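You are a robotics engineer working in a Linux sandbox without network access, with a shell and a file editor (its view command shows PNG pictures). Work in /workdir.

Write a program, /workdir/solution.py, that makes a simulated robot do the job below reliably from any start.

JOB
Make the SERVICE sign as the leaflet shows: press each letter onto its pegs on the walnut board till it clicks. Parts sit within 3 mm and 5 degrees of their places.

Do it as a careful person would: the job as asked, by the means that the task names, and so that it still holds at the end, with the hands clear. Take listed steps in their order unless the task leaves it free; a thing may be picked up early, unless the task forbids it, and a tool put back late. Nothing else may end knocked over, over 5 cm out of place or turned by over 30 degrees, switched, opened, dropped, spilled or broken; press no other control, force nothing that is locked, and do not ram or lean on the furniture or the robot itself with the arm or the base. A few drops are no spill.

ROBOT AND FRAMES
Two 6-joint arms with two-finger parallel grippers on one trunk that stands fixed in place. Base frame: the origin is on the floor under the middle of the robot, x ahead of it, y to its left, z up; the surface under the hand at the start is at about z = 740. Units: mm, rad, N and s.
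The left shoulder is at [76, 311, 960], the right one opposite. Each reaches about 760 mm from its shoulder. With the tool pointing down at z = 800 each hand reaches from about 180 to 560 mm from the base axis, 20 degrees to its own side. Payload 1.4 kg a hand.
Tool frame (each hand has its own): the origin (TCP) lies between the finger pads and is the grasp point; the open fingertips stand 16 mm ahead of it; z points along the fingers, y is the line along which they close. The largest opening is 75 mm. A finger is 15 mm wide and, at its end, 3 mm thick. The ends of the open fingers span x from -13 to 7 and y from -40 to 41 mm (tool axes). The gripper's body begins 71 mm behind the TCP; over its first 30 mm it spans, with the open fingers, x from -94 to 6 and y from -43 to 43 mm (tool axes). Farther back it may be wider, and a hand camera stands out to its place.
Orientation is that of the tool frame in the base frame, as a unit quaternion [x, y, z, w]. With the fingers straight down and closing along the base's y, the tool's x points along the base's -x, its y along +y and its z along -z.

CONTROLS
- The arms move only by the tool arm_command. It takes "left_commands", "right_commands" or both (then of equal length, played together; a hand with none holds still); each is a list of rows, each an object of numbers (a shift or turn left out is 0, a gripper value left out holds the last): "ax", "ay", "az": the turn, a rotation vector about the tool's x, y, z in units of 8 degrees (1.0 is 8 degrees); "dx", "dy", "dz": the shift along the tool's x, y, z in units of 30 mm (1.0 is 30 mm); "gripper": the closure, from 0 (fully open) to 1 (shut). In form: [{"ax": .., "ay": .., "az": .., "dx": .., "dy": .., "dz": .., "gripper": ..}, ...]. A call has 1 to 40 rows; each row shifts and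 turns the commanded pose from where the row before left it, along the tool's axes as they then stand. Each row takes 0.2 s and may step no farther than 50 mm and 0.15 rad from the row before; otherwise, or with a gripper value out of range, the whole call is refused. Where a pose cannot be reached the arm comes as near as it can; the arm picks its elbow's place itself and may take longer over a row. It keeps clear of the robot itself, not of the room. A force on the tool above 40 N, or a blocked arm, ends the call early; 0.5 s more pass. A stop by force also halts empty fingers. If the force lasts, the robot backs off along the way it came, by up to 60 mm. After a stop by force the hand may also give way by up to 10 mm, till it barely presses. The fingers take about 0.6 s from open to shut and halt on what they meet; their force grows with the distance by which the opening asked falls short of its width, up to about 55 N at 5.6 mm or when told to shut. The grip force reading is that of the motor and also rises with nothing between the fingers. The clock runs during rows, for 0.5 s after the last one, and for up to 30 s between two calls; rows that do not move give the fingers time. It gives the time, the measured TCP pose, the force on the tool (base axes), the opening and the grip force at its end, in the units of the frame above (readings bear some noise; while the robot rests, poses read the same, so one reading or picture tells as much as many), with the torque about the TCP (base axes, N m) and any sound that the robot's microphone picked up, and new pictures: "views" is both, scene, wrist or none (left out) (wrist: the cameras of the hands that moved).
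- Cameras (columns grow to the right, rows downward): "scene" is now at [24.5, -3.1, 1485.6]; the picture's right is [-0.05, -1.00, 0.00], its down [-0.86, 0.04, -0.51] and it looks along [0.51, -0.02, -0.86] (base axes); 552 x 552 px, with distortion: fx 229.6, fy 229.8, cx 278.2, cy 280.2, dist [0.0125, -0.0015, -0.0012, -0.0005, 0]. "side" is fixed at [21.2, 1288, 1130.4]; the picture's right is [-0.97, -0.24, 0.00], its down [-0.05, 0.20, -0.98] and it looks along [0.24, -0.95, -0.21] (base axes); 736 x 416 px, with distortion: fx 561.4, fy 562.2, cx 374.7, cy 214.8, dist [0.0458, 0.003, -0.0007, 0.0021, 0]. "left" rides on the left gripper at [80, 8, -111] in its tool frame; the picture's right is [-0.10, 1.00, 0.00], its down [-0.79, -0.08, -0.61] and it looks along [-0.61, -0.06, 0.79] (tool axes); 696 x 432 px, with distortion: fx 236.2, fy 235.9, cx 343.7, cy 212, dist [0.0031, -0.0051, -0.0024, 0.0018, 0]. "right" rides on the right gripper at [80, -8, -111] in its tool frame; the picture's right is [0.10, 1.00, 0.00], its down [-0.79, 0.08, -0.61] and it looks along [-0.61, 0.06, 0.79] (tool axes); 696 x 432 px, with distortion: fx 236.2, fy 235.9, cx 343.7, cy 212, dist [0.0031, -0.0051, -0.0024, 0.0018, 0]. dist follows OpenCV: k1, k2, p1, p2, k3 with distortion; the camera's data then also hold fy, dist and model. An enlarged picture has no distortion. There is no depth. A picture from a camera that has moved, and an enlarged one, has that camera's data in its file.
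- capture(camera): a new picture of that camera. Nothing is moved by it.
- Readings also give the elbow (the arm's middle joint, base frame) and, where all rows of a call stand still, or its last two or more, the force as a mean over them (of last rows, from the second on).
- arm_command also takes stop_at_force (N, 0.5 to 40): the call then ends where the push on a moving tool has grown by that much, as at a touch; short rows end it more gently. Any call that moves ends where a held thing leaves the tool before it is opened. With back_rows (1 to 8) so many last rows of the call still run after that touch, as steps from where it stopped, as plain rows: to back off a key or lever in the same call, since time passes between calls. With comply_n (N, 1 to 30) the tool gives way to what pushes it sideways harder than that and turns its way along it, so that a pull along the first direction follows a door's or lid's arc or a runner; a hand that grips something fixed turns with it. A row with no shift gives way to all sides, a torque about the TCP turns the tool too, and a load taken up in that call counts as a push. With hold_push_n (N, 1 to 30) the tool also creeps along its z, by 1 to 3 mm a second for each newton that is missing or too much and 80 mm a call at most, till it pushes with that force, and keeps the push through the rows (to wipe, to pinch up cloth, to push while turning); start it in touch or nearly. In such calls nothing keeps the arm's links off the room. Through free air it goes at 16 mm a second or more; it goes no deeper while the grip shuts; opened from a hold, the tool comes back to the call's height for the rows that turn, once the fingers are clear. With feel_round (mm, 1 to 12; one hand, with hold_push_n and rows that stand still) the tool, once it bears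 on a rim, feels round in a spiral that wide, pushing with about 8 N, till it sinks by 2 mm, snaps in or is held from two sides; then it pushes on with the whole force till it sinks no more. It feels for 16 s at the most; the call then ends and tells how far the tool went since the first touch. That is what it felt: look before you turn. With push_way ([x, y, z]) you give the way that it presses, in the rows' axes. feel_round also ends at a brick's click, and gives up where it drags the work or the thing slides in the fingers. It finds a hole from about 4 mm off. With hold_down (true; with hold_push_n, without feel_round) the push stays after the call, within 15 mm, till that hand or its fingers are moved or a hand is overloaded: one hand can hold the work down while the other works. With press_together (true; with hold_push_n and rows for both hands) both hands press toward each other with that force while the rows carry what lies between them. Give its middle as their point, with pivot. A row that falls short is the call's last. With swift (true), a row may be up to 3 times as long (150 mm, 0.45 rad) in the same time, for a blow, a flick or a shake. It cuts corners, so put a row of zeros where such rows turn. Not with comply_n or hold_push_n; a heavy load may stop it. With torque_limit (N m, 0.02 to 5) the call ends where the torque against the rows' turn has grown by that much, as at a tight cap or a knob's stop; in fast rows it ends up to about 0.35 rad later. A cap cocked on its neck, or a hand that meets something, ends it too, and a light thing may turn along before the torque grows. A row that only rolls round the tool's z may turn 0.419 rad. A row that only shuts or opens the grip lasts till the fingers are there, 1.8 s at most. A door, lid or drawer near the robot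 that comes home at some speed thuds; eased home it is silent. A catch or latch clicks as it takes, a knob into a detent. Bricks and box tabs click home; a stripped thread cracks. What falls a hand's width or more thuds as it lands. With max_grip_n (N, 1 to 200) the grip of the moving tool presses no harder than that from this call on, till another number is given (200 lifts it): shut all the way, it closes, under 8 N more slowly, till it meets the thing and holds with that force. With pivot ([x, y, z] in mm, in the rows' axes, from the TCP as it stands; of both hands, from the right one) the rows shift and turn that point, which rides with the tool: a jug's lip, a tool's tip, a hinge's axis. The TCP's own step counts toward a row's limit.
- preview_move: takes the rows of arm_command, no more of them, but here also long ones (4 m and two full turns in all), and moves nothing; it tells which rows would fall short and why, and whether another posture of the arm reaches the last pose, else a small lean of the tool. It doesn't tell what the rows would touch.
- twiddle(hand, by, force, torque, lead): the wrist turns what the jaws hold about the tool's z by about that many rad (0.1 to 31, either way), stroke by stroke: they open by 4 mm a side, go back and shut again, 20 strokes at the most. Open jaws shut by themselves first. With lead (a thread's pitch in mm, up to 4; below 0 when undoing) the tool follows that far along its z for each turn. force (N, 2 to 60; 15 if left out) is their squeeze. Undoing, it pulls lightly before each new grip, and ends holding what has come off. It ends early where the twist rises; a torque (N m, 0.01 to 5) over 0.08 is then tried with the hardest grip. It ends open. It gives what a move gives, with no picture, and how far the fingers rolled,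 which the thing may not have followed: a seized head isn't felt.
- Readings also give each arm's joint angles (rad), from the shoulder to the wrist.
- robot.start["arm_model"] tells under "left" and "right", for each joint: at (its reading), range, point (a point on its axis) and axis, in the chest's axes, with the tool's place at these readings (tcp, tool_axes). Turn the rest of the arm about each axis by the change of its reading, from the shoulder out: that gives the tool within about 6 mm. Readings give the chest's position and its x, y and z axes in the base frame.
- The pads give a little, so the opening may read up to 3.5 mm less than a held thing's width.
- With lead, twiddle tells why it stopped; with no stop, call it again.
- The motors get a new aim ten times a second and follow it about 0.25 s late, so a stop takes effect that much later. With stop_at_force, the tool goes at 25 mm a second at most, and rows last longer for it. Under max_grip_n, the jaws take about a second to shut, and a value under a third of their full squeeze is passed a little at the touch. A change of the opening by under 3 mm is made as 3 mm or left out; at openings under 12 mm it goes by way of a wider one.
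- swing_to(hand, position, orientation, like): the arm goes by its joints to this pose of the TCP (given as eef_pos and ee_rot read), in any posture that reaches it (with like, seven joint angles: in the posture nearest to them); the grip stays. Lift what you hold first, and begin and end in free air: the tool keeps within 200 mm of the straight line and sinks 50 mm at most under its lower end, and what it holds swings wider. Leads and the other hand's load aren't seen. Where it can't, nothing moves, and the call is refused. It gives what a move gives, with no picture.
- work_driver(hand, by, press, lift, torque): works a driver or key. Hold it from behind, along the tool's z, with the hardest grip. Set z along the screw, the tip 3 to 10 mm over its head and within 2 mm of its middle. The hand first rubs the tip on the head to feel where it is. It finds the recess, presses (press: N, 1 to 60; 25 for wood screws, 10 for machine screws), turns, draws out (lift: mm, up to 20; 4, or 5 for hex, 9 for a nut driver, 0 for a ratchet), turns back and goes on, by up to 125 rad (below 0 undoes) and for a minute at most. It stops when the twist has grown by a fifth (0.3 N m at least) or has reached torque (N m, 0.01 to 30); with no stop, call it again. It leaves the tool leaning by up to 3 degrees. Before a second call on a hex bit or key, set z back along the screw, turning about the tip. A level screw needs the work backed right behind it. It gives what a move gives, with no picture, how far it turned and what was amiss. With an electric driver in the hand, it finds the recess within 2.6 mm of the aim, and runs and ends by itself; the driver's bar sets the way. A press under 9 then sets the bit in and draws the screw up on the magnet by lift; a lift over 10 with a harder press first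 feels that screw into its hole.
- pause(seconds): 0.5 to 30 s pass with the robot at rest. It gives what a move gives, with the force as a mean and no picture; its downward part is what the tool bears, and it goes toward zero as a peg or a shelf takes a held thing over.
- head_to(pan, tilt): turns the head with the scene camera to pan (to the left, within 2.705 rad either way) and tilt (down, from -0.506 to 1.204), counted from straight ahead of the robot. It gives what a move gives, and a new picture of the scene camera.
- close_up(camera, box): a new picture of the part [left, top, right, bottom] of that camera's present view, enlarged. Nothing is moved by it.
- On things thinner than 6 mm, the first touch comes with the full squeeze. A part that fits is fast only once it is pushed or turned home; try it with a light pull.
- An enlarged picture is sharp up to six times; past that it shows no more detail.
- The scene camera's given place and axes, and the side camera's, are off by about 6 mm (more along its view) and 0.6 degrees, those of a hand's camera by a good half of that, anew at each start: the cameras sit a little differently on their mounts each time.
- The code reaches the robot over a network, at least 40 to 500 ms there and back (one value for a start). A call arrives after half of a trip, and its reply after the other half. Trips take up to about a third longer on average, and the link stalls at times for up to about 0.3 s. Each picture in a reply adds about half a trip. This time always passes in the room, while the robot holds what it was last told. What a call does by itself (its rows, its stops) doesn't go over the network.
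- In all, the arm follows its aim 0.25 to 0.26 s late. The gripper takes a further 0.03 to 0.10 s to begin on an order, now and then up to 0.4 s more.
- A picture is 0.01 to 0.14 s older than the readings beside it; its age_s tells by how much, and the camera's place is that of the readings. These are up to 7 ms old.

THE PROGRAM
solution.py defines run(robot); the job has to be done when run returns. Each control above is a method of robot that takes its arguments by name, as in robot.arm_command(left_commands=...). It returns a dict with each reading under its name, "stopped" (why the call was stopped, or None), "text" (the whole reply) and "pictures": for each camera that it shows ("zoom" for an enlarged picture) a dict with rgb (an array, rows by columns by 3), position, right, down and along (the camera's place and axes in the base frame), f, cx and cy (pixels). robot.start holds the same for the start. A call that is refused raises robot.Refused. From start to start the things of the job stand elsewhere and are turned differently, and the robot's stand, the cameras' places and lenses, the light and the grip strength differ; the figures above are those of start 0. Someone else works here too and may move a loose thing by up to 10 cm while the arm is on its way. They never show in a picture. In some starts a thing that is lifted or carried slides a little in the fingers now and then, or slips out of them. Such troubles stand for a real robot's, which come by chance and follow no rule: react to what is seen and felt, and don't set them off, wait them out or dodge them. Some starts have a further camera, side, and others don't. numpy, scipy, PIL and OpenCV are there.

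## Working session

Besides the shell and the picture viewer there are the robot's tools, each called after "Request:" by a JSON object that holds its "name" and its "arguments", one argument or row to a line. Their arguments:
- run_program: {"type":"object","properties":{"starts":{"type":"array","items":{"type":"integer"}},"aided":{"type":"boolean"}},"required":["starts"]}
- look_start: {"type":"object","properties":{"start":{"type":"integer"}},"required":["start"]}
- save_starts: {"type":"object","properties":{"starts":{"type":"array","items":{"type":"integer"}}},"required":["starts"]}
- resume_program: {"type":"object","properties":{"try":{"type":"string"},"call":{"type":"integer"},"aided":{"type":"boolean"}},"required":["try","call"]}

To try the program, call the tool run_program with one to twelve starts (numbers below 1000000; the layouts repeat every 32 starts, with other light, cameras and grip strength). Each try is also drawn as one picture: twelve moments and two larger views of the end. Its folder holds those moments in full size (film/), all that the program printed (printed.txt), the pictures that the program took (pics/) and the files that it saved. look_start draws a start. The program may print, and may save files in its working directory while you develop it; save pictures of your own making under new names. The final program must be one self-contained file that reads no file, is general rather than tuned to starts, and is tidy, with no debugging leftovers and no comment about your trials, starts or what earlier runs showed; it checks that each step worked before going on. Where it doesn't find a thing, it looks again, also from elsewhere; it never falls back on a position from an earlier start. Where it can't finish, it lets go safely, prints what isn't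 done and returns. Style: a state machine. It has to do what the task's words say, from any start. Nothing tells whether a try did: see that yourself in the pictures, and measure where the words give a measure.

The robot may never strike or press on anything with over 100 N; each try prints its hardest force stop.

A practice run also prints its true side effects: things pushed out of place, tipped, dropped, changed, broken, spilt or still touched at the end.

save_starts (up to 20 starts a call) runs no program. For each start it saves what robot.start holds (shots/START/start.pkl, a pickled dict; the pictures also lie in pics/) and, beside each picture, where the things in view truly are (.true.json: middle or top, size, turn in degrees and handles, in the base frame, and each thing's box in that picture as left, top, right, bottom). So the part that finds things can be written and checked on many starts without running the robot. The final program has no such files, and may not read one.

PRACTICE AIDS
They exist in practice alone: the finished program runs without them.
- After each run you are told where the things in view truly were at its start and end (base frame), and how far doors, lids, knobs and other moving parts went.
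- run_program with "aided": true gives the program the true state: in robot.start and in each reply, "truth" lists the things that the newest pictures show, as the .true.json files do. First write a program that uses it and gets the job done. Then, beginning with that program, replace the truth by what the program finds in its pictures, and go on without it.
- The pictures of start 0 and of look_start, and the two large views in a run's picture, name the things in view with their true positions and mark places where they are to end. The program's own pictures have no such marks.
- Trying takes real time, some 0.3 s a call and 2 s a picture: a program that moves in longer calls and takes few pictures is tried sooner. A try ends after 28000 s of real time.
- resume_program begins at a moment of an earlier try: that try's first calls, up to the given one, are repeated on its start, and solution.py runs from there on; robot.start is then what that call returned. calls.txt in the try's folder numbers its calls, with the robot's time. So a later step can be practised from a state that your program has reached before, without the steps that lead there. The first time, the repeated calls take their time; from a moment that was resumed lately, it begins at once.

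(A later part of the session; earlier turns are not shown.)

```bash
cd /workdir && cat src/p6*.py src/p7*.py
```

```text
# ---------------------------------------------------------------- the arms

OPEN, EMPTY = 75.0, 8.0  # fingers that shut to less than EMPTY hold nothing
FINGER_EDGE = np.array([(-21.8, 0, -3), (-5.3, 0, 16.1), (6, 0, 16), (6, 2.7, 16), (6, 7.5, -11), (6, 11.2, -20)])
FINGER_PROFILE = np.array([(6, 3, 16), (-5.3, 3, 16), (6, 5, 4), (-16, 5, 4), (6, 8, -10), (-27, 8, -10),
                           (6, 13, -25), (-34, 13, -25)])  # x, thickness, z


def finger_corners(opening):
    """Corner points of each of the two fingers, in the tool's frame."""
    one = np.vstack([FINGER_PROFILE * (1, 0, 1), FINGER_PROFILE]) + (0, opening / 2, 0)
    return one, one * (1, -1, 1)


def finger_edges():
    """The outline of the open fingers as their hand camera sees it."""
    corners = FINGER_EDGE + (0, OPEN / 2, 0)
    normals = [(0, -1, 0), (0, -1, 0), (0, 0, 1), (0, 1, 0), (0, 1, 0)]
    parts = []
    for a, b, normal, count in zip(corners, corners[1:], normals, (10, 5, 3, 10, 8)):
        points = a + np.outer((np.arange(count) + 1) / (count + 1), b - a)
        for mirror in ((1, 1, 1), (1, -1, 1)):
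            tangents, outward = (np.tile(v * np.array(mirror), (count, 1)) for v in (unit(b - a), normal))
            parts.append(Edges.of(points * mirror, tangents, outward, DARK))
    return Edges.join(parts)


def eased(count):
    """Shares of a way in so many steps, starting and ending slowly."""
    t = np.arange(1, count + 1) / count
    return t - 0.7 * np.sin(2 * np.pi * t) / (2 * np.pi)


class Arm:
    """One arm with its camera, and a running estimate of how its readings differ from the truth.

    The estimate holds six joint zeros, a step of the arm's base and a step of the tool that is
    valid near the latest look only. All poses that go in and out are true ones, except for
    `reading` and `aim`.
    """
    STIFFNESS = np.array([75e3, 75e3, 70e3, 13e3, 13e3, 13e3])  # N mm per rad
    LOCAL = np.r_[[1.5] * 3, radians([0.4] * 3)]
    SPREAD = np.r_[radians([1.2, 1.5, 1.5, 2, 2, 3]), 8, 8, 5, radians([0.4] * 3), LOCAL]

    def __init__(self, robot, side):
        self.robot, self.side, self.reply = robot, side, robot.start
        self.kin = Kinematics(robot.start, side)
        self.aim, self.snapped = self.reading, False
        self.held = None  # the frame of the letter in the fingers, in the tool's frame
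        self.lens = View(robot.start['pictures'][side] if side in robot.start['pictures']
                         else robot.capture(camera=side)['pictures'][side])
        self.mount = inverse(self.reading) @ self.lens.pose
        self.errors, self.covariance = np.zeros(18), np.diag(self.SPREAD ** 2)
        self.looked_at = self.kin.joints(self.reading)[0]
        self.home = pose(about(2, 1.3 * SIDES[side]) @ DOWN, self.kin.base + (60, 220 * SIDES[side], 40))

    # -- readings

    @property
    def reading(self):
        rotation = Rotation.from_quat(self.reply[self.side + '_ee_rot']).as_matrix()
        return pose(rotation, self.reply[self.side + '_eef_pos'])

    @property
    def opening(self):
        return self.reply[self.side + '_opening']

    @property
    def force(self):
        return np.array(self.reply[self.side + '_contact_force'])

    @property
    def tool(self):
        return self.tool_at(self.kin.joints(self.reading)[0], self.errors)

    def stand(self, errors):
        return nudge(shift(*self.kin.base), errors[6:12]) @ shift(*-self.kin.base)

    def tool_at(self, q, errors):
        return nudge(self.stand(errors) @ self.kin.forward(q + errors[:6]), errors[12:])

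    def joints_for(self, tools):
        """Joint readings at true poses, and the least room left to a limit there, roughly in mm."""
        local = inverse(nudge(np.eye(4), self.errors[12:]))
        q, stretch = self.kin.joints(inverse(self.stand(self.errors)) @ tools @ local)
        q = q - self.errors[:6]
        room = np.minimum(q - self.kin.limits[:, 0], self.kin.limits[:, 1] - q).min(-1)
        return q, np.minimum(np.minimum(stretch, 120 * (q[..., 2] - self.kin.crook - 0.15)), 150 * room)

    def reading_for(self, tools):
        return self.kin.forward(self.joints_for(tools)[0])

    # -- looking

    def picture(self, points=None, border=14):
        """A picture of the hand camera, enlarged to these base-frame points, with the fingers masked."""
        camera = self.tool @ self.mount
        box = None if points is None else self.lens.box(apply(inverse(camera), points), border)
        if box is None:
            view = View(self.robot.capture(camera=self.side)['pictures'][self.side])
        else:
            view = View(self.robot.close_up(camera=self.side, box=box)['pictures']['zoom'])
        view.pose = camera
        for finger in finger_corners(self.opening):
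            view.hide(apply(inverse(self.mount), finger))
        return view

    def find_fingers(self):
        """Measure where the camera sits on the hand, from the outline of the open fingers."""
        edges, nominal = finger_edges(), inverse(self.mount)
        box = self.lens.box(apply(nominal, edges.points), 26)
        view = View(self.robot.close_up(camera=self.side, box=box)['pictures']['zoom'])
        guess = slide(view, nominal, edges, grid_steps((9, 1), (8, 1), (9, 3)), 1.0)[0]
        result = fit(view, guess, lambda eye: edges, np.r_[2.5, 2.5, 3.5, radians([0.25] * 3)], 2.0, nominal)
        if result.share > 0.7:
            self.mount = inverse(result.frame)
        return result.share > 0.7

    def learn(self, result, believed, spread):
        """Take in a fit of a thing that is believed to be at a frame within a spread; returns its best frame."""
        q = self.kin.joints(self.reading)[0]
        keep = np.r_[np.ones(12), np.full(6, 0.98 * np.exp(-np.linalg.norm(q - self.looked_at) / 1.5))]
        self.looked_at, start = q, self.errors * keep
        covariance = self.covariance * np.outer(keep, keep) + np.diag((1 - keep ** 2) * self.SPREAD ** 2)
        doubt = np.diag(np.asarray(spread, float) ** 2)
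        noise = doubt + np.linalg.inv(result.information + np.diag([1e-3] * 3 + [10.0] * 3))

        def miss(errors):
            return offset(believed, self.tool_at(q, errors) @ self.mount @ result.frame)

        errors = start
        for _ in range(3):
            now = miss(errors)
            slopes = np.stack([(miss(errors + probe) - now) / 1e-5 for probe in 1e-5 * np.eye(18)], 1)
            gain = covariance @ slopes.T @ np.linalg.inv(slopes @ covariance @ slopes.T + noise)
            errors = start - gain @ (now + slopes @ (start - errors))
        self.errors, self.covariance = errors, (np.eye(18) - gain @ slopes) @ covariance
        return nudge(believed, doubt @ np.linalg.solve(noise, miss(errors)))

    # -- moving

    def follow(self, aims, opening=None, lag=25):
        """Send the arm through these aims, one row each. It has to end within lag (mm) of the last."""
        rows = []
        for before, aim in zip([self.aim, *aims], aims):
            step = offset(before, aim)
            values = np.r_[step[:3] / 30, np.degrees(step[3:]) / 8]
            rows.append(dict(zip(('dx', 'dy', 'dz', 'ax', 'ay', 'az'), values.tolist())))
        if opening is not None:
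            rows[0]['gripper'] = float(np.clip(1 - opening / OPEN, 0, 1))
        for first in range(0, len(rows), 40):
            self.reply = self.robot.arm_command(**{self.side + '_commands': rows[first:first + 40]})
            self.aim = aims[min(first + 40, len(rows)) - 1]
            self.snapped |= 'snap' in str(self.reply.get('heard'))
            short = 'out of reach' in self.reply['text'] or distance(self.aim, self.reading)[0] > lag
            trouble = self.reply['stopped'] or short and 'it fell short'
            if trouble:
                self.aim = self.reading
            if self.held is not None and self.opening < EMPTY:
                self.held, trouble = None, 'the letter slipped out'
            if trouble:
                raise Setback(f'{self.side} arm: {trouble}')

    def line_to(self, aim, stride=25.0):
        step = offset(self.aim, aim)
        count = np.ceil(1.7 * max(np.linalg.norm(step[:3]) / stride, np.linalg.norm(step[3:]) / 0.13, 0.01))
        return [nudge(self.aim, share * step) for share in eased(int(count))]

    def corrected(self, target, gain=1.0):
        """The aim, changed by as much as the tool is off this target."""
        return nudge(self.aim, gain * offset(self.reading, self.reading_for(target)))

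    def move(self, target, opening=None, stride=25.0):
        self.follow(self.line_to(self.corrected(target), stride), opening)

    def settle(self, target, tolerance, tries=4):
        """Work the tool onto a target against the joints' friction, which is strongest up and down."""
        for _ in range(tries):
            apart = np.linalg.norm((self.tool - target)[:3, 3] * (1, 1, 0.4))
            if apart < tolerance and distance(self.tool, target)[1] < tolerance / 60:
                break
            self.follow(self.line_to(self.corrected(target, 0.85), 8))

    def sink(self, target, near, patience=3, stride=3.0):
        """Lower the tool onto a target in short steps that keep it right over it and bear only lightly on
        what it meets. Ends near the target or where the tool sinks no more; returns the height that is left."""
        deepest = self.aim[2, 3] - self.reading[2, 3] - stride - 5
        height, stalls = self.tool[2, 3] - target[2, 3], 0
        while height > near and stalls < patience:
            aim = self.corrected(raised(target, max(height - stride, 0)), 0.9)
            aim[2, 3] = max(aim[2, 3], self.reading[2, 3] + deepest)
            self.follow(self.line_to(aim, 4))
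            before, height = height, self.tool[2, 3] - target[2, 3]
            stalls = 0 if before - height > 1 else stalls + 1
            note('   sink', (self.tool - target)[:3, 3], self.force)
        return height

    def grip(self, opening):
        self.follow([self.aim] * 2, opening)

    def give(self, q, point):
        """How far each joint's aim has to lie beyond it per newton that a point of the tool pushes down."""
        heights = apply(self.kin.forward(q + 1e-5 * np.eye(7, 6)), point[None])[:, 0, 2]
        return (heights[6] - heights[:6]) / 1e-5 / self.STIFFNESS

    def press(self, point):
        """Push straight down with a point of the tool, harder and harder till something snaps, and ease off."""
        rest, load = self.kin.joints(self.aim)[0], 0.0
        give = self.give(self.kin.joints(self.reading)[0], point)
        while not self.snapped and self.force[2] < 32 and load < 50:
            more = np.clip(34 - self.force[2], 2, 12 if load < 12 else 4)
            self.follow(self.kin.forward(rest + np.outer(load + more * eased(3), give)), lag=200)
            load += more
            note('   press', round(load, 1), self.tool[:3, 3], self.force)
        self.follow(self.kin.forward(rest + np.outer(load * (1 - eased(8)), give)))


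# ---------------------------------------------------------------- planning

HOVER = 55.0       # height over a grip from which the hand looks, and at which letters travel
PITCHES = (-24, -12, 0, 10, 20, 28, 35, 42, 48)
STEEP_PITCHES = (-32, 52, 56)
TURN_OVER = (-28, 44)


@dataclass(frozen=True)
class Grip:
    """Where the fingers meet a letter, in its frame, and the direction in which they close.

    Only a snug grip serves to put the letter on its pegs. In a rough one it may turn as the fingers shut.
    """
    x: float
    y: float
    degrees: float
    width: float
    style: str = 'snug'
    gap: float = 9.0

    @property
    def opening(self):
        return min(self.width + 2 * self.gap, OPEN)

    @property
    def cost(self):
        return {'snug': 0, 'tight': 1.5, 'rough': 2 + self.width / 100}[self.style]

    def tool(self, thickness, flipped, pitch):
        """The tool's pose in the letter's frame, with the fingers leaning away from the camera by pitch."""
        lean = about(1, -radians(pitch)) @ DOWN
        x, z = np.meshgrid(np.linspace(0, 1, 12), np.linspace(-14, 16, 31))
        pad = np.stack([6 - x * (11.3 + 0.86 * (16 - z)), 0 * x, z], -1).reshape(-1, 3) @ lean.T
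        floor = min(np.interp(pitch, (48, 56), (3, 10)), thickness - 7)
        height = floor - thickness - pad[:, 2].min()
        touching = pad[pad[:, 2] + height < 0, 0]
        heading = pose(about(2, radians(self.degrees - 90 + 180 * flipped)), (self.x, self.y, 0))
        return heading @ pose(lean, (-touching.mean(), 0, height))


GRIPS = {
    'S': [Grip(-0.3, 15, 32, 46), Grip(0.3, -15, 32, 46), Grip(0, 0, 90, 72, 'tight')],
    'E': [Grip(-2, 0, 0, 40), Grip(0, 0, 90, 72, 'tight')],
    'R': [Grip(-0.8, 13, 0, 47.4), Grip(-16, 0, 90, 72, 'tight')],
    'V': [Grip(16.8, 24, -14.7, 14, gap=4.5), Grip(-16.8, 24, 14.7, 14, gap=4.5)],
    'I': [Grip(0, 0, 0, 14), Grip(0, 0, 90, 72, 'tight')],
    'C': [Grip(-17.5, 0, 0, 14), Grip(0, 0, 90, 71.6, 'tight')],
    'lying I': [Grip(0, 0, 0, 19), Grip(0, 0, 90, 72, 'tight')],
}

# Where the fingertips press a letter home: (x, y, directions of the line between them, their opening).
ANY_WAY = range(0, 180, 15)
PRESSES = {'S': (0, 0, ANY_WAY, 0), 'E': (-1, 0, ANY_WAY, 0), 'R': (-12, -2, ANY_WAY, 0), 'V': (0, 13, [0], 25),
           'I': (0, 0, ANY_WAY, 0), 'C': (-11, -19, ANY_WAY, 0)}


def rough_grips(shape):
    """Grips right across a letter, from all sides, wherever its two walls are fairly square to the fingers."""
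    for degrees in range(0, 180, 8):
        heading = about(2, radians(degrees))
        rim = shape.rim.moved(pose(heading.T))
        for along in range(-28, 29, 7):
            apart = np.abs(rim.points[:, 1] - along)
            walls, band = rim[apart < 4], rim.points[apart < 13, 0]
            order = np.argsort(walls.points[:, 0])
            if len(order) < 4 or np.ptp(band) > 65:
                continue
            if min(-walls.normals[order[:2], 0].max(), walls.normals[order[-2:], 0].min()) > 0.81:
                x, y, _ = heading @ ((band.min() + band.max()) / 2, along, 0)
                yield Grip(x, y, degrees, np.ptp(band), 'rough', 7)


@dataclass
class Hold:
    """A way to hold a letter: the tool's pose in the letter's frame."""
    arm: Arm
    grip: Grip
    flipped: bool
    pitch: float
    tool: np.ndarray

    @property
    def effort(self):
        return 1 + self.grip.cost + (self.pitch / 60) ** 2


@dataclass
class Leg:
    """One pick of a letter; it ends on the table at `stage` or, without one, on the board or turned over."""
    letter: Letter
    hold: Hold
    stage: np.ndarray
    cost: float


def hand_points(side, opening):
    """Points on the hand in the tool's frame, each with the room that it needs."""
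    fingers = np.vstack(finger_corners(opening))
    body = [(x, y, z) for x, z in ((-60, -42), (-94, -60), (6, -60), (-94, -100), (6, -100), (-94, -140))
            for y in (-45, -15, 15, 45)]
    camera = [(x, 8 * SIDES[side] + y, z) for x, z in ((64, -103), (86, -103), (99, -117), (80, -131))
              for y in (-22, 0, 22)]
    return np.vstack([fingers, body, camera]), np.r_[[2.0] * len(fingers), [7.0] * len(body), [4.0] * len(camera)]


class Room:
    """Boxes that the arms keep clear of."""

    def __init__(self, boxes):
        self.backs = inverse(np.array([frame for frame, _ in boxes]))
        self.halves = np.array([half for _, half in boxes])

    def gaps(self, points):
        local = np.einsum('bij,...j->...bi', self.backs[:, :3, :3], points) + self.backs[:, :3, 3]
        beyond = np.abs(local) - self.halves
        return (np.linalg.norm(np.maximum(beyond, 0), axis=-1) + np.minimum(beyond.max(-1), 0)).min(-1)

    def clearance(self, arm, tools, opening, load=np.zeros((0, 3))):
        """For each tool pose, the least spare room round the arm, the hand and points of its load."""
        points, needs = hand_points(arm.side, opening)
        hand = apply(tools, np.vstack([points, load]))
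        hand = np.minimum(self.gaps(hand), hand[..., 2] - TABLE_Z) - np.r_[needs, [3.0] * len(load)]
        q = arm.joints_for(tools)[0]
        as_read = Room([STAND]).gaps(apply(arm.kin.forward(q), points)) - needs - 7
        elbow, joint, link = arm.kin.chain(q + arm.errors[:6])
        wrist = apply(link, np.array([(0, 0, 0), (-50, 0, -10), (-100, 0, 0)]))
        limbs = np.concatenate([wrist, np.stack([joint, (joint + elbow) / 2], -2)], -2)
        limbs = self.gaps(apply(arm.stand(arm.errors), limbs)) - 48
        return np.concatenate([hand, as_read, limbs], -1).min(-1)

    def admits(self, arm, tools, opening, hover):
        """Whether the hand is clear of everything at these poses and on its way straight up from them."""
        way = np.array([raised(tools, height) for height in np.linspace(0, hover, 5)])
        return self.clearance(arm, way, opening).min() > 0


def reach_cost(arm, tools, hover):
    room = np.minimum(arm.joints_for(tools)[1], arm.joints_for(raised(tools, hover))[1])
    return np.where(room > 3, 0.8 * np.exp(-np.abs(room) / 10), np.inf)


class Planner:
    """Finds the cheapest chain of picks that brings a letter to its place, or turns it over."""

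    def __init__(self, arms, room, letter, goal, failures):
        """goal is the letter's frame when it is home; failures are the holds that did not work on it."""
        self.arms, self.room, self.letter, self.failures = arms, room, letter, failures
        self.goal = None if letter.turned else goal
        self.holds = self.holds_with(GRIPS[letter.kind], PITCHES)

    def holds_with(self, grips, pitches):
        thickness = self.letter.shape.thickness
        return [Hold(arm, grip, flipped, pitch, grip.tool(thickness, flipped, pitch))
                for grip in grips for flipped in (False, True) for pitch in pitches for arm in self.arms]

    def effort(self, hold):
        alike = [one for one in self.failures if (one.arm, one.grip) == (hold.arm, hold.grip)]
        return hold.effort + sum(0.3 + 0.7 * (one.pitch == hold.pitch) for one in alike)

    def add_rough_holds(self):
        """For a letter that is hard to get at: add the best few rough holds that fit it where it lies."""
        grips = [*GRIPS[self.letter.kind], *rough_grips(self.letter.shape)]
        holds = self.holds_with(grips, PITCHES + STEEP_PITCHES)
        tools = self.letter.frame @ np.array([hold.tool for hold in holds])
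        reach = {arm: reach_cost(arm, tools, HOVER) for arm in self.arms}
        costs = np.array([reach[hold.arm][k] + self.effort(hold) for k, hold in enumerate(holds)])
        best = (holds[k] for k in np.argsort(costs) if np.isfinite(costs[k]))
        self.holds += islice((hold for hold in best if self.is_clear(hold, self.letter.frame)), 12)

    def sweep(self, hold, last):
        """The tool's poses in the letter's frame that a pick with this hold takes in."""
        if last and self.goal is None:
            return np.array([hold.grip.tool(self.letter.shape.thickness, hold.flipped, pitch) for pitch in TURN_OVER])
        return hold.tool[None]

    def is_clear(self, hold, frame, last=False):
        return self.room.admits(hold.arm, frame @ self.sweep(hold, last), hold.grip.opening, HOVER)

    def ending(self, hold):
        """What it costs to do the last pick with this hold."""
        if self.goal is None:
            return 0 if hold.grip.style == 'tight' and hold.pitch == 20 else np.inf
        tool = self.goal @ hold.tool
        if hold.grip.style != 'snug' or not self.room.admits(hold.arm, tool, hold.grip.width + 8, 30):
            return np.inf
        return reach_cost(hold.arm, tool, 30) + (hold.pitch / 26) ** 4

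    def costs(self, frames, last, usable):
        table = np.full((len(frames), len(self.holds)), np.inf)
        for k in np.flatnonzero(usable):
            hold = self.holds[k]
            table[:, k] = reach_cost(hold.arm, frames[:, None] @ self.sweep(hold, last), HOVER).max(1)
        return table

    def first_leg(self, stages, stage_costs):
        """The first pick of the best chain, or None; stages are frames at which the letter may be set down."""
        ending = np.array([self.ending(hold) for hold in self.holds])
        effort = np.array([self.effort(hold) for hold in self.holds])
        frames = np.concatenate([self.letter.frame[None], stages])
        final = self.costs(frames, True, np.isfinite(ending)) + ending + effort
        reach = self.costs(frames, False, np.ones(len(self.holds)))
        for _ in range(1500):
            chain, cost = self.cheapest(final, reach, effort, np.r_[np.inf, stage_costs])
            if not np.isfinite(cost):
                break
            blocked = [(i, k, last) for i, k, last in chain if not self.is_clear(self.holds[k], frames[i], last)]
            if not blocked:
                return Leg(self.letter, self.holds[chain[0][1]], frames[chain[1][0]] if chain[1:] else None, cost)
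            for i, k, last in blocked:
                (final if last else reach)[i, k] = np.inf
        return None

    @staticmethod
    def cheapest(final, reach, effort, parking):
        """The best chain of up to three picks, as (frame, hold, whether last) at each pick and set-down."""
        levels = [(final, None)]
        for _ in range(2):
            onward = reach + (levels[-1][0].min(1) + parking)[:, None]
            levels.append((reach + onward.min(0) + effort, onward.argmin(0)))
        best = int(np.argmin([table[0].min() for table, _ in levels]))
        chain, at = [], 0
        for table, stage in levels[best::-1]:
            k = table[at].argmin()
            chain.append((at, k, stage is None))
            if stage is not None:
                at = stage[k]
                chain.append((at, k, False))
        return chain, levels[best][0][0].min()


def press_pose(arm, room, frame, kind):
    """The tool's pose for pressing the letter at this frame, the point of it that touches, and the opening."""
    x, y, directions, opening = PRESSES[kind]
    options = []
    for degrees in (one + flip for one in directions for flip in (-90, 90)):
        for pitch in PITCHES:
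            tip = np.array([np.clip(pitch, -5.3, 6), 0, 16])
            tool = frame @ pose(about(2, radians(degrees)) @ about(1, -radians(pitch)) @ DOWN, (x, y, 0)) @ shift(*-tip)
            strain = np.linalg.norm(arm.give(arm.joints_for(tool)[0], tip)[3:])
            options.append((reach_cost(arm, tool, 20) + 150 * strain + 0.4 * distance(arm.tool, tool)[1], tool, tip))
    for cost, tool, tip in sorted(options, key=lambda option: option[0]):
        if np.isfinite(cost) and room.clearance(arm, raised(tool, 6), opening) > 0:
            return tool, tip, opening
    raise Setback(f'the {arm.side} hand cannot reach the {kind} to press it')


def free_path(arm, room, target, opening, load=np.zeros((0, 3))):
    """Tool poses from here to the target: straight in the joints, or bowed up and out to clear things."""
    start, end = arm.joints_for(arm.tool)[0], arm.joints_for(target)[0]
    probe = arm.kin.forward(start + np.linspace(0, 1, 21)[:, None] * (end - start))
    steps = np.array([distance(a, b) for a, b in zip(probe, probe[1:])]).max(0) * 20
    best, best_spare = None, -np.inf
    for up, out in sorted(((u, o) for u in (0, 15, 35, 70, 120) for o in (0, -40, 40, 90, 150)), key=np.linalg.norm):
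        count = int(1.7 * max((steps[0] + np.pi * np.hypot(up, out)) / 46, steps[1] / 0.135)) + 2
        shares = np.r_[0, np.sort(np.r_[eased(count), np.linspace(0.02, 0.98, 25)])]
        bow = pose(position=np.sin(np.pi * shares)[:, None] * (out, 0, up))
        tools = bow @ arm.tool_at(start + shares[:, None] * (end - start), arm.errors)
        gap, play = room.clearance(arm, tools, opening, load), arm.joints_for(tools)[1]
        wanted = np.minimum(np.interp(shares, (0, 0.2, 0.8, 1), (gap[0] - 1, 8, 8, gap[-1] - 1)), 8)
        spare = min((gap - wanted).min(), 5 * (play.min() - min(play[0] - 0.5, play[-1] - 0.5, 3)))
        if spare > best_spare:
            best, best_spare = tools[np.searchsorted(shares, eased(count))], spare
        if spare >= 0:
            break
    return best, best_spare
```

```bash
cd /workdir && cat src/p8*.py
```

```text
# ---------------------------------------------------------------- the job

def note(*a):
    pass


LYING, TILTED = (8, 8, 1.5, 0.01, 0.01, 0.2), (10, 10, 8, 0.15, 0.15, 0.2)
ON_TABLE = (1e3, 1e3, 0.3, 0.003, 0.003, 10)


class Job:
    """The state machine. Each state does one step, checks it and returns the next state."""
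    MOST_VISITS = 24  # to any one state, for any one letter

    def __init__(self, robot):
        self.robot = robot
        self.arms = [Arm(robot, side) for side in SIDES]
        self.board = self.head_mount = self.leaflet = self.spots = None
        self.letters, self.place, self.calibrated = [], 0, False
        self.leg = self.pitches = None
        self.visits, self.failures, self.retreats = Counter(), [], 0

    def step(self, state):
        self.visits[state.__name__] += 1
        if self.visits[state.__name__] > self.MOST_VISITS:
            state = self.finish
        try:
            return state()
        except (Setback, self.robot.Refused) as trouble:
            print(f'{state.__name__}: {trouble}')
            return None if state == self.finish else self.recover

    # -- what the states know

    @property
    def arm(self):
        return self.leg.hold.arm

    @property
    def letter(self):
        return self.leg.letter

    @property
    def goal(self):
        return self.board @ seat(self.place)

    @property
    def seated(self):
        return [Letter(PLACES[i][0], self.board @ seat(i)) for i in range(self.place)]

    def room(self, without=None):
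        boxes = [STAND] + [letter.box for letter in self.letters + self.seated if letter is not without]
        if self.board is not None:
            boxes += [(self.board @ shift(*middle), half) for middle, half in BOARD_BOXES]
        return Room(boxes + [self.leaflet] if self.leaflet else boxes)

    def off_board(self, frame):
        """How far this frame's origin is outside the board's outline."""
        return (np.abs((inverse(self.board) @ frame)[:2, 3]) - BOARD_HALF[:2]).max()

    def on_pegs(self):
        turns = (0, np.pi) if self.letter.kind in SYMMETRIC else (0,)
        steps = (offset(self.goal, self.letter.frame @ pose(about(2, angle))) for angle in turns)
        return not self.letter.turned and any(
            np.hypot(*step[:2]) < 2.5 and step[2] < CATCH + 2.5 and np.linalg.norm(step[3:]) < 0.07 for step in steps)

    def can_take(self, tool, opening, hover):
        """Whether the working hand can get to this pose from above."""
        clear = self.room(self.letter).admits(self.arm, tool, opening, hover)
        return clear and self.arm.joints_for(np.array([tool, raised(tool, hover)]))[1].min() > 1.5

    def stages(self, letter):
        """Frames at which the letter could be set down, and a cost for each."""
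        spots = self.spots + (0, 0, TABLE_Z + letter.shape.thickness)
        gaps = self.room(letter).gaps(spots - (0, 0, 5))
        spots, gaps = spots[gaps > 56], gaps[gaps > 56]
        detour = np.linalg.norm(spots - (letter.middle + self.goal[:3, 3]) / 2, axis=1)
        edge = np.exp((250 - spots[:, 0]) / 30) + np.exp((np.abs(spots[:, 1]) - 600) / 60)
        costs = 0.5 * np.exp((56 - gaps) / 20) + detour / 2500 + 0.4 * edge
        yaws = radians(np.arange(0, 360, 22.5))
        return pose(about(2, yaws), spots[:, None]).reshape(-1, 4, 4), np.repeat(costs, len(yaws))

    def grounded(self, tool):
        """This pose of the tool, at the height where the held letter or a fingertip meets the table."""
        letter = apply(tool @ self.arm.held, self.letter.shape.corners)
        fingers = apply(tool, np.vstack(finger_corners(self.arm.opening)))
        return raised(tool, TABLE_Z - min(letter[:, 2].min(), fingers[:, 2].min() - 1))

    # -- moves that the states share

    def travel(self, arm, target, opening=None):
        """Move a hand through free air, with the letter if it holds one."""
        carrying = arm.held is not None
        load = apply(arm.held, self.letter.shape.corners) if carrying else np.zeros((0, 3))
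        room = self.room(self.letter if carrying else None)
        path, spare = free_path(arm, room, target, max(opening or 0, arm.opening), load)
        note('travel', arm.side, target[:3, 3], len(path), round(spare, 1))
        arm.follow(arm.reading_for(path), opening)
        arm.settle(target, 4, 2)

    def park(self, arms):
        for arm in arms:
            if distance(arm.tool, arm.home)[0] > 40:
                self.travel(arm, arm.home, OPEN)

    def let_go(self, opening, height):
        self.arm.held = None
        self.arm.grip(opening)
        self.arm.move(raised(self.arm.tool, height), stride=12)

    # -- looks that the states share

    def head_views(self, pan):
        """The head camera's picture of the table, and close-ups of its left, middle and right."""
        whole = View(self.robot.head_to(pan=pan, tilt=1.05)['pictures']['scene'])
        corners = lattice([170, 830], [-660, 660]).reshape(-1, 3) + (0, 0, TABLE_Z)
        pixels = whole.pixels(apply(inverse(whole.pose), corners))
        low, high = pixels.min(0), pixels.max(0)
        size = max(high[1] - low[1], (high[0] - low[0] + 80) / 3)
        top, views = (low[1] + high[1] - size) / 2, [whole]
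        for left in np.linspace(low[0], high[0] - size, 3):
            box = np.clip([left, top, left + size, top + size], 0, np.tile(whole.size, 2)).astype(int)
            views.append(View(self.robot.close_up(camera='scene', box=box.tolist())['pictures']['zoom']))
        return views

    def loose_letters(self, views):
        """The letters in these pictures that are not home: flat on the table, or on or against the board."""
        for view in views:
            for letter in self.seated:
                view.hide(apply(inverse(view.pose) @ letter.frame, letter.shape.corners))
        flat = find_letters(Chart(views, *AREA, TABLE_Z + 19), LYING)
        letters = [one for one in flat if self.off_board(one.frame) > 5]
        for letter in letters:
            letter.frame = level(letter.frame, TABLE_Z + letter.shape.thickness)
        for one in find_letters(Chart(views, *AREA, BOARD_Z + 20), TILTED) if self.leg else []:
            if all(np.linalg.norm((one.middle - other.middle)[:2]) > 32 for other in letters):
                letters.append(one)
        return letters

    def sight_board(self, arm, view, slack):
        """Measure the board in a hand camera's picture, which tells where that hand truly is."""
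        result = track_board(view, inverse(view.pose) @ self.board, self.place, slack)
        note('board', round(result.share, 2), offset(self.board, view.pose @ result.frame) * DEG)
        if result.share < 0.5:
            return False
        arm.learn(result, self.board, np.r_[[0.05] * 3, [1e-4] * 3])
        view.pose = arm.tool @ arm.mount
        return True

    def picture_round(self, frame):
        """A close-up of the letter at this frame; on the board, with a good stretch of that too."""
        corners = apply(frame, self.letter.shape.corners)
        if self.off_board(frame) > 5:
            return self.arm.picture(corners, 26)
        along = (inverse(self.board) @ frame)[0, 3]
        stretch = apply(self.board, lattice((along - 75, along + 75), (-60, 60)).reshape(-1, 3))
        return self.arm.picture(np.vstack([corners, stretch]), 6)

    def sight_letter(self, slack):
        """Measure the letter, which should lie within slack (mm) of where it is believed to; returns the picture."""
        arm, letter = self.arm, self.letter
        view = self.picture_round(letter.frame)
        found = find_again(view, letter, slack)
        if found is None:
            raise Setback(f'the {letter.kind} is not where it was')
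        letter.kind, result = found
        letter.frame = view.pose @ result.frame
        flat = level(letter.frame, TABLE_Z + letter.shape.thickness)
        if tilt_of(letter.frame) < 0.1 and abs(letter.middle[2] - flat[2, 3]) < 12 and self.off_board(flat) > 5:
            letter.frame = level(arm.learn(result, flat, ON_TABLE), flat[2, 3])
            view.pose = arm.tool @ arm.mount
        elif self.off_board(flat) < 5:
            view.hide(apply(result.frame, letter.shape.corners))
            self.sight_board(arm, view, 8)
            letter.frame = view.pose @ result.frame
        return view

    def sight_held(self):
        """Measure how the letter sits in the fingers. Returns the picture with the letter masked, or None."""
        arm, shape = self.arm, self.letter.shape
        view = self.picture_round(arm.tool @ arm.held)
        expected, heading = inverse(arm.mount) @ arm.held, about(2, radians(self.leg.hold.grip.degrees))
        for steps in (grid_steps((3, 1), (4, 1), (6, 2), yaw=(0.06, 0.03)),
                      grid_steps((4, 2), (12, 2), (12, 3), roll=(0.4, 0.08), yaw=(0.1, 0.1)),
                      grid_steps((14, 2), (14, 2), (4, 4), yaw=(0.7, 0.05))):
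            steps = (steps.reshape(-1, 3) @ heading.T).reshape(-1, 6)
            result = track_letter(view, expected, shape, steps, (5, 8, 8, 0.2, 0.2, 0.2))
            note('held', round(result.share, 2), round(STENCILS.likeness(view, result.frame, self.letter.kind), 2), offset(expected, result.frame) * DEG)
            if result.share > 0.7:
                arm.held = arm.mount @ result.frame
                view.hide(apply(result.frame, shape.corners))
                return view
        return None

    def sight_both(self, slack):
        """Measure the held letter against the board, in one picture."""
        view = self.sight_held()
        if view is None or not self.sight_board(self.arm, view, slack):
            raise Setback(f'the {self.letter.kind} and the board are not both seen')
        note('  letter vs home', offset(self.goal, self.arm.tool @ self.arm.held) * DEG)

    # -- the states

    def survey(self):
        """With the arms out of the way, map the table with the head camera."""
        self.park(self.arms)
        views = self.head_views(0.0 if self.board is not None else 0.2 * (self.visits['survey'] % 3 - 1))
        if self.board is None:
            self.board, self.head_mount = measure_board(views)
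        for view in views:
            view.pose = view.pose @ self.head_mount
        self.letters = self.loose_letters(views)
        chart = Chart(views, *AREA, TABLE_Z)
        self.leaflet = self.leaflet or find_leaflet(chart)
        self.spots = find_spots(chart, self.letters)
        note('survey', self.board[:3, 3], [(one.kind, one.middle.round().tolist()) for one in self.letters])
        return self.choose if self.calibrated else self.calibrate

    def calibrate(self):
        """Let each hand look at its fingers and, from three sides, at the board."""
        for arm in self.arms:
            side, slack, fingers_found = SIDES[arm.side], 30, False
            for back, y, heading, pitch in ((95, 230, -15, 0), (105, 90, 30, 15), (15, 170, -70, 5)):
                lean = about(2, radians(side * heading)) @ about(1, -radians(pitch)) @ DOWN
                target = pose(lean, (self.board[0, 3] - back, side * y, BOARD_Z + 110))
                if arm.joints_for(target)[1] > 5:
                    self.travel(arm, target, OPEN)
                    fingers_found = fingers_found or arm.find_fingers()
                    slack = 12 if self.sight_board(arm, arm.picture(), slack) else slack
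            note('errors', fingers_found, arm.mount[:3, 3], np.degrees(arm.errors[:6]), arm.errors[6:9], np.degrees(arm.errors[9:12]))
            if slack > 12:
                raise Setback(f'the {arm.side} hand does not see the board')
            self.park([arm])
        self.calibrated = True
        return self.choose

    def search(self):
        """Look for the next letter with the hand cameras, from several places."""
        for arm in self.arms:
            for x, y in ((290, 110), (300, 440), (480, 450), (490, 130)):
                heading = np.arctan2(SIDES[arm.side] * y - arm.kin.base[1], x - arm.kin.base[0])
                self.travel(arm, pose(about(2, heading) @ DOWN, (x, SIDES[arm.side] * y, TABLE_Z + 140)), OPEN)
                found = [one for one in self.loose_letters([arm.picture()]) if one.name == PLACES[self.place][0]]
                if found:
                    self.letters += found
                    return self.choose
            self.park([arm])
        return self.survey if self.visits['search'] < 3 else self.finish

    def choose(self):
        """Choose the letter for the next place, and how to pick it up."""
        if self.place == len(PLACES):
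            return self.finish
        letters = [one for one in self.letters if one.name == PLACES[self.place][0]]
        if not letters:
            return self.search
        plans = []
        for rough in (False, True):
            for letter in letters:
                for angle in (0, np.pi) if letter.kind in SYMMETRIC else (0,):
                    variant = replace(letter, frame=letter.frame @ pose(about(2, angle)))
                    planner = Planner(self.arms, self.room(letter), variant, self.goal, self.failures)
                    if rough:
                        planner.add_rough_holds()
                    leg = planner.first_leg(*self.stages(letter))
                    plans += [(leg, letter)] if leg else []
            if plans and min(leg.cost for leg, _ in plans) < 5:
                break
        if not plans:
            raise Setback(f'no hand can get at the {letters[0].kind}')
        self.leg, letter = min(plans, key=lambda plan: plan[0].cost)
        self.letters[self.letters.index(letter)] = self.letter
        note('PLAN', self.letter.kind, self.letter.middle, round(self.leg.cost, 2), self.arm.side, self.leg.hold.grip, self.leg.hold.flipped, self.leg.hold.pitch, None if self.leg.stage is None else (self.leg.stage[:2, 3], round(np.degrees(yaw_of(self.leg.stage)))))
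        return self.approach

    def approach(self):
        """Bring the hand over the letter and see how it lies."""
        arm, letter, hold = self.arm, self.letter, self.leg.hold
        believed = letter.kind, letter.turned
        self.park([other for other in self.arms if other is not arm])
        self.travel(arm, raised(letter.frame @ hold.tool, HOVER), OPEN)
        view = self.sight_letter(24)
        seen = inverse(view.pose) @ letter.frame
        if letter.kind == 'I':
            letter.face_down = shows_holes(view, seen, 0, 0)
        if self.on_pegs():
            return self.inspect
        if believed != (letter.kind, letter.turned):
            return self.choose
        if not self.can_take(raised(letter.frame @ hold.tool, 1), hold.grip.opening, HOVER):
            return self.choose
        self.pitches = None
        if letter.turned and self.leg.stage is None:
            near = np.sign(inverse(seen)[0, 3]) * letter.shape.half[0]
            towards = letter.face_down or shows_holes(view, seen, near, -letter.shape.half[2])
            self.pitches = TURN_OVER if towards else TURN_OVER[::-1]
            hold.tool = hold.grip.tool(letter.shape.thickness, hold.flipped, self.pitches[0])
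            self.travel(arm, raised(letter.frame @ hold.tool, 30))
        return self.grasp

    def grasp(self):
        """Lower the fingers beside the letter, shut them and lift."""
        arm, letter, hold, grip = self.arm, self.letter, self.leg.hold, self.leg.hold.grip
        self.failures.append(hold)
        over = letter.shape.thickness + 4
        arm.move(raised(letter.frame @ hold.tool, over), grip.opening)
        arm.settle(raised(letter.frame @ hold.tool, over), 2)
        self.sight_letter(6)
        target = letter.frame @ hold.tool
        narrow = grip.opening - grip.width < 12
        arm.settle(raised(target, over - 2), 0.8 if narrow else 2, 6)
        if arm.sink(target, 1.0, stride=3 if narrow else 5) > 5:
            raise Setback(f'the fingers do not get down beside the {letter.kind}')
        held = inverse(arm.tool) @ letter.frame
        held[1, 3] = inverse(hold.tool)[1, 3]
        arm.grip(0)
        note('shut', arm.opening, arm.reply[arm.side + '_grasp_force'], offset(target, arm.tool) * DEG)
        if not (EMPTY if grip.style == 'rough' else grip.width - 4.5) < arm.opening < grip.width + 2.5:
            self.let_go(grip.opening, HOVER)
            raise Setback(f'the fingers did not close on the {letter.kind}')
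        self.failures.pop()
        arm.held, arm.snapped = held, False
        if self.pitches:
            return self.turn_over
        arm.move(raised(target, HOVER))
        return self.align if self.leg.stage is None else self.set_down

    def turn_over(self):
        """Tip the I, held by its ends, most of a quarter turn, and let it settle on its next side."""
        arm, letter = self.arm, self.letter
        start, middle = raised(arm.tool, 12), shift(*(arm.held @ shift(z=-letter.shape.half[2]))[:3, 3])
        angles = radians(self.pitches[0] - self.pitches[1]) * eased(18)
        tools = start @ middle @ pose(about(1, angles)) @ inverse(middle)
        arm.move(start)
        arm.follow(arm.reading_for(tools))
        target = self.grounded(tools[-1])
        arm.settle(raised(target, 7), 2)
        arm.sink(raised(target, -1), 1.0, 2)
        note('turned', arm.opening, offset(target, arm.tool) * DEG)
        letter.kind, letter.face_down = 'lying I' if letter.kind == 'I' else 'I', False
        letter.frame = pose(letter.frame[:3, :3], (*(arm.tool @ middle)[:2, 3], TABLE_Z + letter.shape.thickness))
        self.let_go(OPEN, HOVER)
        return self.choose

    def unload(self):
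        """Find a free place on the table for a letter that cannot go where it was meant to."""
        arm, hold = self.arm, self.leg.hold
        stages, costs = self.stages(self.letter)
        tools = stages @ hold.tool
        costs += reach_cost(arm, tools, HOVER) + np.linalg.norm(tools - arm.tool, axis=(1, 2)) / 500
        for k in np.argsort(costs)[:400]:
            if self.can_take(tools[k], hold.grip.opening, HOVER):
                self.leg.stage = stages[k]
                return self.set_down
        return self.finish

    def set_down(self):
        """Set the letter on the table, for a better hold or for the other hand."""
        arm, letter, hold, stage = self.arm, self.letter, self.leg.hold, self.leg.stage
        self.travel(arm, raised(stage @ hold.tool, HOVER))
        seen = self.sight_held() is not None
        target = self.grounded(stage @ inverse(arm.held))
        if not self.can_take(raised(target, 3), hold.grip.opening, HOVER):
            target = self.grounded(stage @ hold.tool)
        arm.move(raised(target, 9 if seen else 40))
        if arm.sink(raised(target, -3), 1.0, 2, 3 if seen else 5) > 11 and self.visits['unload'] % 3 < 2:
            self.spots = self.spots[np.linalg.norm((self.spots - stage[:3, 3])[:, :2], axis=1) > 110]
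            raise Setback(f'the {letter.kind} does not get down to the table')
        letter.frame = level(arm.tool @ arm.held, stage[2, 3])
        self.let_go(min(arm.opening + 2 * hold.grip.gap, OPEN), HOVER)
        return self.choose

    def align(self):
        """Carry the letter over its place and line it up above the pegs."""
        self.travel(self.arm, raised(self.goal @ inverse(self.arm.held), 36))
        self.sight_both(10)
        return self.insert

    def insert(self):
        """Lower the letter onto its pegs and let go of it."""
        arm = self.arm
        for _ in range(4):
            if not self.can_take(raised(self.goal @ inverse(arm.held), 4), arm.opening + 6, 30):
                break
            arm.move(raised(self.goal @ inverse(arm.held), 14), stride=10)
            arm.settle(raised(self.goal @ inverse(arm.held), 13), 1.5)
            self.sight_both(6)
            arm.settle(raised(self.goal @ inverse(arm.held), 11), 0.8)
            if arm.sink(self.goal @ inverse(arm.held), CATCH + 1, 5) < 4.2:
                self.letter.frame = raised(self.goal, CATCH)
                self.let_go(self.leg.hold.grip.width + 9, 32)
                return self.inspect
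        self.failures.append(self.leg.hold)
        raise Setback(f'the {self.letter.kind} does not go onto its pegs')

    def inspect(self):
        """See whether the letter is on its pegs. It is done once it has clicked, too."""
        self.sight_letter(6)
        note('INSPECT', self.letter.kind, offset(self.goal, self.letter.frame) * DEG, self.arm.snapped)
        if not self.on_pegs():
            return self.choose
        if not any(arm.snapped for arm in self.arms):
            return self.press
        self.letters.remove(self.letter)
        self.place += 1
        self.visits.clear()
        self.failures.clear()
        for arm in self.arms:
            arm.snapped = False
        return self.choose

    def press(self):
        """Press the letter with the fingertips till it clicks."""
        arm, view_from = self.arm, self.arm.tool
        target, tip, opening = press_pose(arm, self.room(), raised(self.goal, CATCH), self.letter.kind)
        note('press pose', np.degrees(np.arccos(-target[2, 2])), distance(arm.tool, target))
        self.travel(arm, raised(target, 16), opening)
        arm.move(raised(target, 6), stride=10)
        arm.sink(raised(target, -2), 1.0, 2)
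        arm.press(tip)
        arm.move(raised(target, 18), stride=12)
        self.travel(arm, view_from, OPEN)
        if not arm.snapped and self.visits['press'] >= 3:
            note('NO SNAP')
            arm.snapped = True
        return self.inspect

    def recover(self):
        """After a setback: get the hands clear, then put down what they hold or look at the table again."""
        for arm in self.arms:
            rise = TABLE_Z + 75 - arm.tool[2, 3]
            if rise > 8 or self.room().clearance(arm, arm.tool, arm.opening) < 0:
                ways = np.array([shift(out, 0, max(rise, 15)) @ arm.tool for out in (0, 25, -25, 50)])
                room = np.minimum(self.room().clearance(arm, ways, arm.opening), arm.joints_for(ways)[1])
                ranked = np.argsort(-np.minimum(room, 3), kind='stable')
                self.retreats += 1
                arm.move(ways[ranked[(self.retreats - 1) // 2 % len(ways)]], stride=12)
                self.retreats = 0
        return self.unload if any(arm.held is not None for arm in self.arms) else self.survey

    def finish(self):
        """Lay down a letter that is still in the hand, and take the hands away."""
        if self.leg and self.arm.held is not None:
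            self.arm.sink(self.grounded(self.arm.tool), 1.0, 2, 6)
            self.let_go(self.leg.hold.grip.opening, HOVER)
        self.park(self.arms)


def run(robot):
    job = Job(robot)
    state = job.survey
    while state:
        state = job.step(state)
    missing = [place[0] for place in PLACES[job.place:]]
    print(f"Not done: {', '.join(missing)} not pressed on." if missing else 'Done: the sign reads SERVICE.')
```

```bash
cd /workdir && cat dev/t_log.py dev/lib.py dev/reshape.py dev/summ.py dev/show.sh dev/offline.py dev/mont.py; ls runs/023_start1 | head -30
```

```text
import pickle, time, traceback, io
DEG=np.r_[1,1,1,57.3,57.3,57.3]
np.set_printoptions(precision=2,suppress=True,linewidth=200)
NC=[0]; T0=[0]; RESUME=None; RESUME_STATE=None; BASE={}
import builtins
_NF=[None]
def note(*a):
    if _NF[0] is None: _NF[0]=open('notes.txt','w')
    builtins.print(f'[{NC[0]} {T0[0]:.0f}s]',*a,file=_NF[0],flush=True)
def print(*a): note('!!',*a)
class Spy:
    def __init__(s,r): s.r=r; s.start=r.start; s.Refused=r.Refused; s.log=[]
    def __getattr__(s,n):
        def f(**k):
            out=getattr(s.r,n)(**k); NC[0]+=1; T0[0]=out.get('t',T0[0])
            s.log.append((NC[0],n,k,{a:b for a,b in out.items() if a!='pictures'},{c:{a:b for a,b in p.items() if a!='rgb'} for c,p in out.get('pictures',{}).items()}))
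            if n=='arm_command':
                extra=[l for l in out['text'].split('\n') if l.strip() and not l.startswith(('left_','right_','t:','chest','head','left joints','right joints'))]
                if out['stopped'] or extra: note('   >>',out['stopped'],extra)
            return out
        return f
class _P(pickle.Pickler):
    def persistent_id(s,o):
        if isinstance(o,Spy): return 'robot'
        if isinstance(o,type) and o.__name__ in globals() and globals()[o.__name__] is o and o.__module__==Job.__module__: return 'cls:'+('JOB' if issubclass(o,Job) else o.__name__)
        if isinstance(o,np.ndarray) and o.size>100000: return 'big'
        if isinstance(o,dict) and 'pictures' in o: return ('reply',{a:b for a,b in o.items() if a!='pictures'})
def _load(path,spy):
    class U(pickle.Unpickler):
        def persistent_load(s,i):
            if i=='robot': return spy
            if i=='big': return None
            if isinstance(i,tuple): return i[1]
            return globals()[i[4:]]
    return U(open(path,'rb')).load()
def run(robot):
    spy=Spy(robot)
    if RESUME:
        job,name,NC[0]=_load(RESUME,spy); fresh=JOB.__new__(JOB)
        for k,v in BASE.items(): job.__dict__.setdefault(k,v)
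        state=getattr(job,RESUME_STATE or name)
    else:
        job=JOB(spy); state=job.first if hasattr(job,'first') else job.survey
    try:
        while state:
            f=open(f'ck_{NC[0]}_{state.__name__}.pkl','wb'); _P(f).dump((job,state.__name__,NC[0])); f.close()
            state=job.step(state) if hasattr(job,'step') else state()
    except Exception: print(traceback.format_exc())
    builtins.print('placed',job.place); note('END placed',job.place)
    pickle.dump(spy.log,open('log.pkl','wb'))

JOB=Job
import glob,pickle,time,sys
for f in sorted(glob.glob('/workdir/src/p*.py')): exec(compile(open(f).read(),f,'exec'))
np.set_printoptions(precision=2,suppress=True,linewidth=200)
import os
from PIL import Image
DEG=np.r_[1,1,1,57.3,57.3,57.3]
def pictures(run):
    """call number -> picture dict"""
    L=pickle.load(open(f'/workdir/runs/{run}/log.pkl','rb'))
    files=[f for f in sorted(glob.glob(f'/workdir/runs/{run}/pics/*.png'),key=lambda f:int(os.path.basename(f).split('_')[0])) if not os.path.basename(f).startswith('000_')]
    items=[(n,p) for n,_,_,_,ps in L for p in ps.values()]
    return {n:dict(p,file=f) for (n,p),f in zip(items[::-1],files[::-1])}
def view_of(p): return View(dict(p,rgb=np.array(Image.open(p['file']).convert('RGB'))))
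def draw(view,frame,edges,im=None,col=(0,0,255)):
    im=np.ascontiguousarray(view.rgb[...,::-1].astype(np.uint8)) if im is None else im
    for u,v in view.pixels(apply(frame,edges.points)): cv2.circle(im,(int(u*16),int(v*16)),16,col,-1,cv2.LINE_AA,4)
    return im
exec(open('dev/lib.py').read())
import re
exec(open('dev/t_log.py').read().split('def run(')[0].replace('def note','def _note').replace('def print','def _print'))
def note(*a): pass
def load_job(run,call):
    f=max((f for f in glob.glob(f'runs/{run}/ck_*.pkl') if int(f.split('ck_')[1].split('_')[0])<=call),key=lambda f:(int(f.split('ck_')[1].split('_')[0]),os.path.getmtime(f)))
    return _load(f,None)
JOB=Job
def seated_views(run):
    P=pictures(run)
    for l in open(f'runs/{run}/notes.txt'):
        m=re.match(r'\[(\d+) \d+s\] INSPECT (\w).*True',l)
        if not m: continue
        n=int(m.group(1)); job,name,_=_load(f'runs/{run}/ck_{n-1}_inspect.pkl',None)
        arm=job.arm; v=view_of(P[n]); v.pose=arm.tool@arm.mount
        for finger in finger_corners(arm.opening): v.hide(apply(inverse(arm.mount),finger))
        keep=v.hidden.copy(); shape=SHAPES[m.group(2)]
        v.hide(apply(inverse(v.pose)@job.goal,shape.corners))
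        b=track_board(v,inverse(v.pose)@job.board,job.place,8); v.hidden=keep
        yield m.group(2),v,b.frame@seat(job.place),b.share,P[n]['file']
if __name__=='__main__':
    data={}
    for run in [d.split('/')[-1] for a in sys.argv[1:] for d in glob.glob(f'runs/{a}*')]:
        for kind,v,F,share,f in seated_views(run):
            g=lattice(np.arange(-34,34,0.125),np.arange(42,-42,-0.125)); px=v.pixels(apply(F,g))
            data.setdefault(kind,[]).append((v.sample(v.rgb,px),v.shows(px),F,v,share))
    tiles=[]
    for kind,items in data.items():
        ims=np.array([i[0]/np.percentile(i[0][i[1]],90) for i in items]); w=np.array([i[1] for i in items])[...,None]
        im=np.uint8(np.clip((ims*w).sum(0)/np.maximum(w.sum(0),1)*220,0,255))[...,::-1].copy()
        for x,y,_ in SHAPES[kind].rim.points: cv2.circle(im,(int((x+34)*8*16),int((42-y)*8*16)),24,(0,0,255),-1,cv2.LINE_AA,4)
        tiles.append(im); print(kind,len(items),[round(i[4],2) for i in items])
    cv2.imwrite('view/shapes.png',np.vstack([np.hstack(tiles[:3]),np.hstack(tiles[3:6])]))
import sys,glob,re
for d in sorted(sum((glob.glob(f'/workdir/runs/{a}*') for a in sys.argv[1:]),[]),key=lambda d:(d.split('_start')[0],int(d.split('_start')[1]))):
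    try: L=open(d+'/notes.txt').read().split('\n')
    except OSError: continue
    out=[]
    for l in L:
        m=re.match(r'\[(\d+) (\d+)s\] (.*)',l)
        if not m: 
            if 'Error' in l: out.append('<<'+l+'>>')
            continue
        n,t,x=m.groups()
        if x.startswith('PLAN'):
            w=x.replace('lying I','i').split(); out.append(w[1]+('l' if ' left ' in x else 'r')+('R' if 'rough' in x else '')+('' if x.endswith('None') else '>'))
        elif x.startswith('!!'): out.append(f'<{n} {x[3:].replace("the held thing left the tool","LEFT").replace("the letter slipped out","SLIP").replace("the ","")[:70]}>')
        elif x.startswith('press pose'): out.append('p')
        elif x.startswith('NO SNAP'): out.append('NOSNAP')
        elif x.startswith('END'): out.append(f'END{x[-1]} {n}c {t}s')
    print(d.split('/')[-1],' '.join(out))
#!/bin/sh
# run first last
awk -v a=$2 -v b=$3 '{n=substr($1,2)+0} n>=a&&n<=b' /workdir/runs/$1/notes.txt | grep -v "${4:-travel}" | sed 's/Grip(//; s/ \+/ /g; s/ [0-9]*s\]/]/' | cut -c1-170
exec(open('dev/lib.py').read())
import json,copy
def survey_file(n): return glob.glob(f'runs/012_start{n}/survey.pkl' if n<12 else f'runs/02[01]_start{n+32}/survey.pkl')[0]
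class Fake:
    class Refused(Exception): pass
    def __init__(s,n):
        s.start=pickle.load(open(f'shots/{n}/start.pkl','rb')); s.P=pickle.load(open(survey_file(n),'rb')); s.k=0
    def head_to(s,**k): s.k=0; return {'pictures':{'scene':s.P[0]}}
    def close_up(s,**k): s.k+=1; return {'pictures':{'zoom':s.P[s.k]}}
def truth(n):
    d=json.load(open(f'shots/{n}/pics/000_scene.true.json')); return d if isinstance(d,list) else d['things']
def surveyed(n):
    job=Job(Fake(n)); job.park=lambda arms:None
    job.visits['survey']=1; job.survey(); return job
import sys,cv2,numpy as np,glob
def mont(files,out,cols=2,scale=1.0,gain=1.0,label=True):
    ims=[]
    for f in files:
        im=cv2.imread(f)
        if scale!=1: im=cv2.resize(im,None,fx=scale,fy=scale,interpolation=cv2.INTER_AREA if scale<1 else cv2.INTER_CUBIC)
        im=np.clip(im*gain,0,255).astype(np.uint8)
        if label: cv2.putText(im,f.split('/')[-1][:-4],(4,14),0,0.45,(0,255,255),1)
        ims.append(im)
    h=max(i.shape[0] for i in ims);w=max(i.shape[1] for i in ims)
    rows=(len(ims)+cols-1)//cols
    M=np.zeros((rows*h,cols*w,3),np.uint8)
    for k,im in enumerate(ims):
        M[k//cols*h:k//cols*h+im.shape[0],k%cols*w:k%cols*w+im.shape[1]]=im
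    cv2.imwrite(out,M)
if __name__=='__main__':
    out,cols,scale=sys.argv[1],int(sys.argv[2]),float(sys.argv[3])
    mont(sys.argv[4:],out,cols,scale)
calls.txt
ck_0_survey.pkl
ck_111_inspect.pkl
ck_112_press.pkl
ck_123_inspect.pkl
ck_124_approach.pkl
ck_124_choose.pkl
ck_126_grasp.pkl
ck_137_align.pkl
ck_139_insert.pkl
ck_157_inspect.pkl
ck_158_press.pkl
ck_167_inspect.pkl
ck_168_approach.pkl
ck_168_choose.pkl
ck_172_grasp.pkl
ck_182_align.pkl
ck_184_insert.pkl
ck_194_inspect.pkl
ck_195_press.pkl
ck_209_inspect.pkl
ck_210_approach.pkl
ck_210_choose.pkl
ck_212_grasp.pkl
ck_22_approach.pkl
ck_22_choose.pkl
ck_230_align.pkl
ck_232_insert.pkl
ck_24_grasp.pkl
ck_259_inspect.pkl
```

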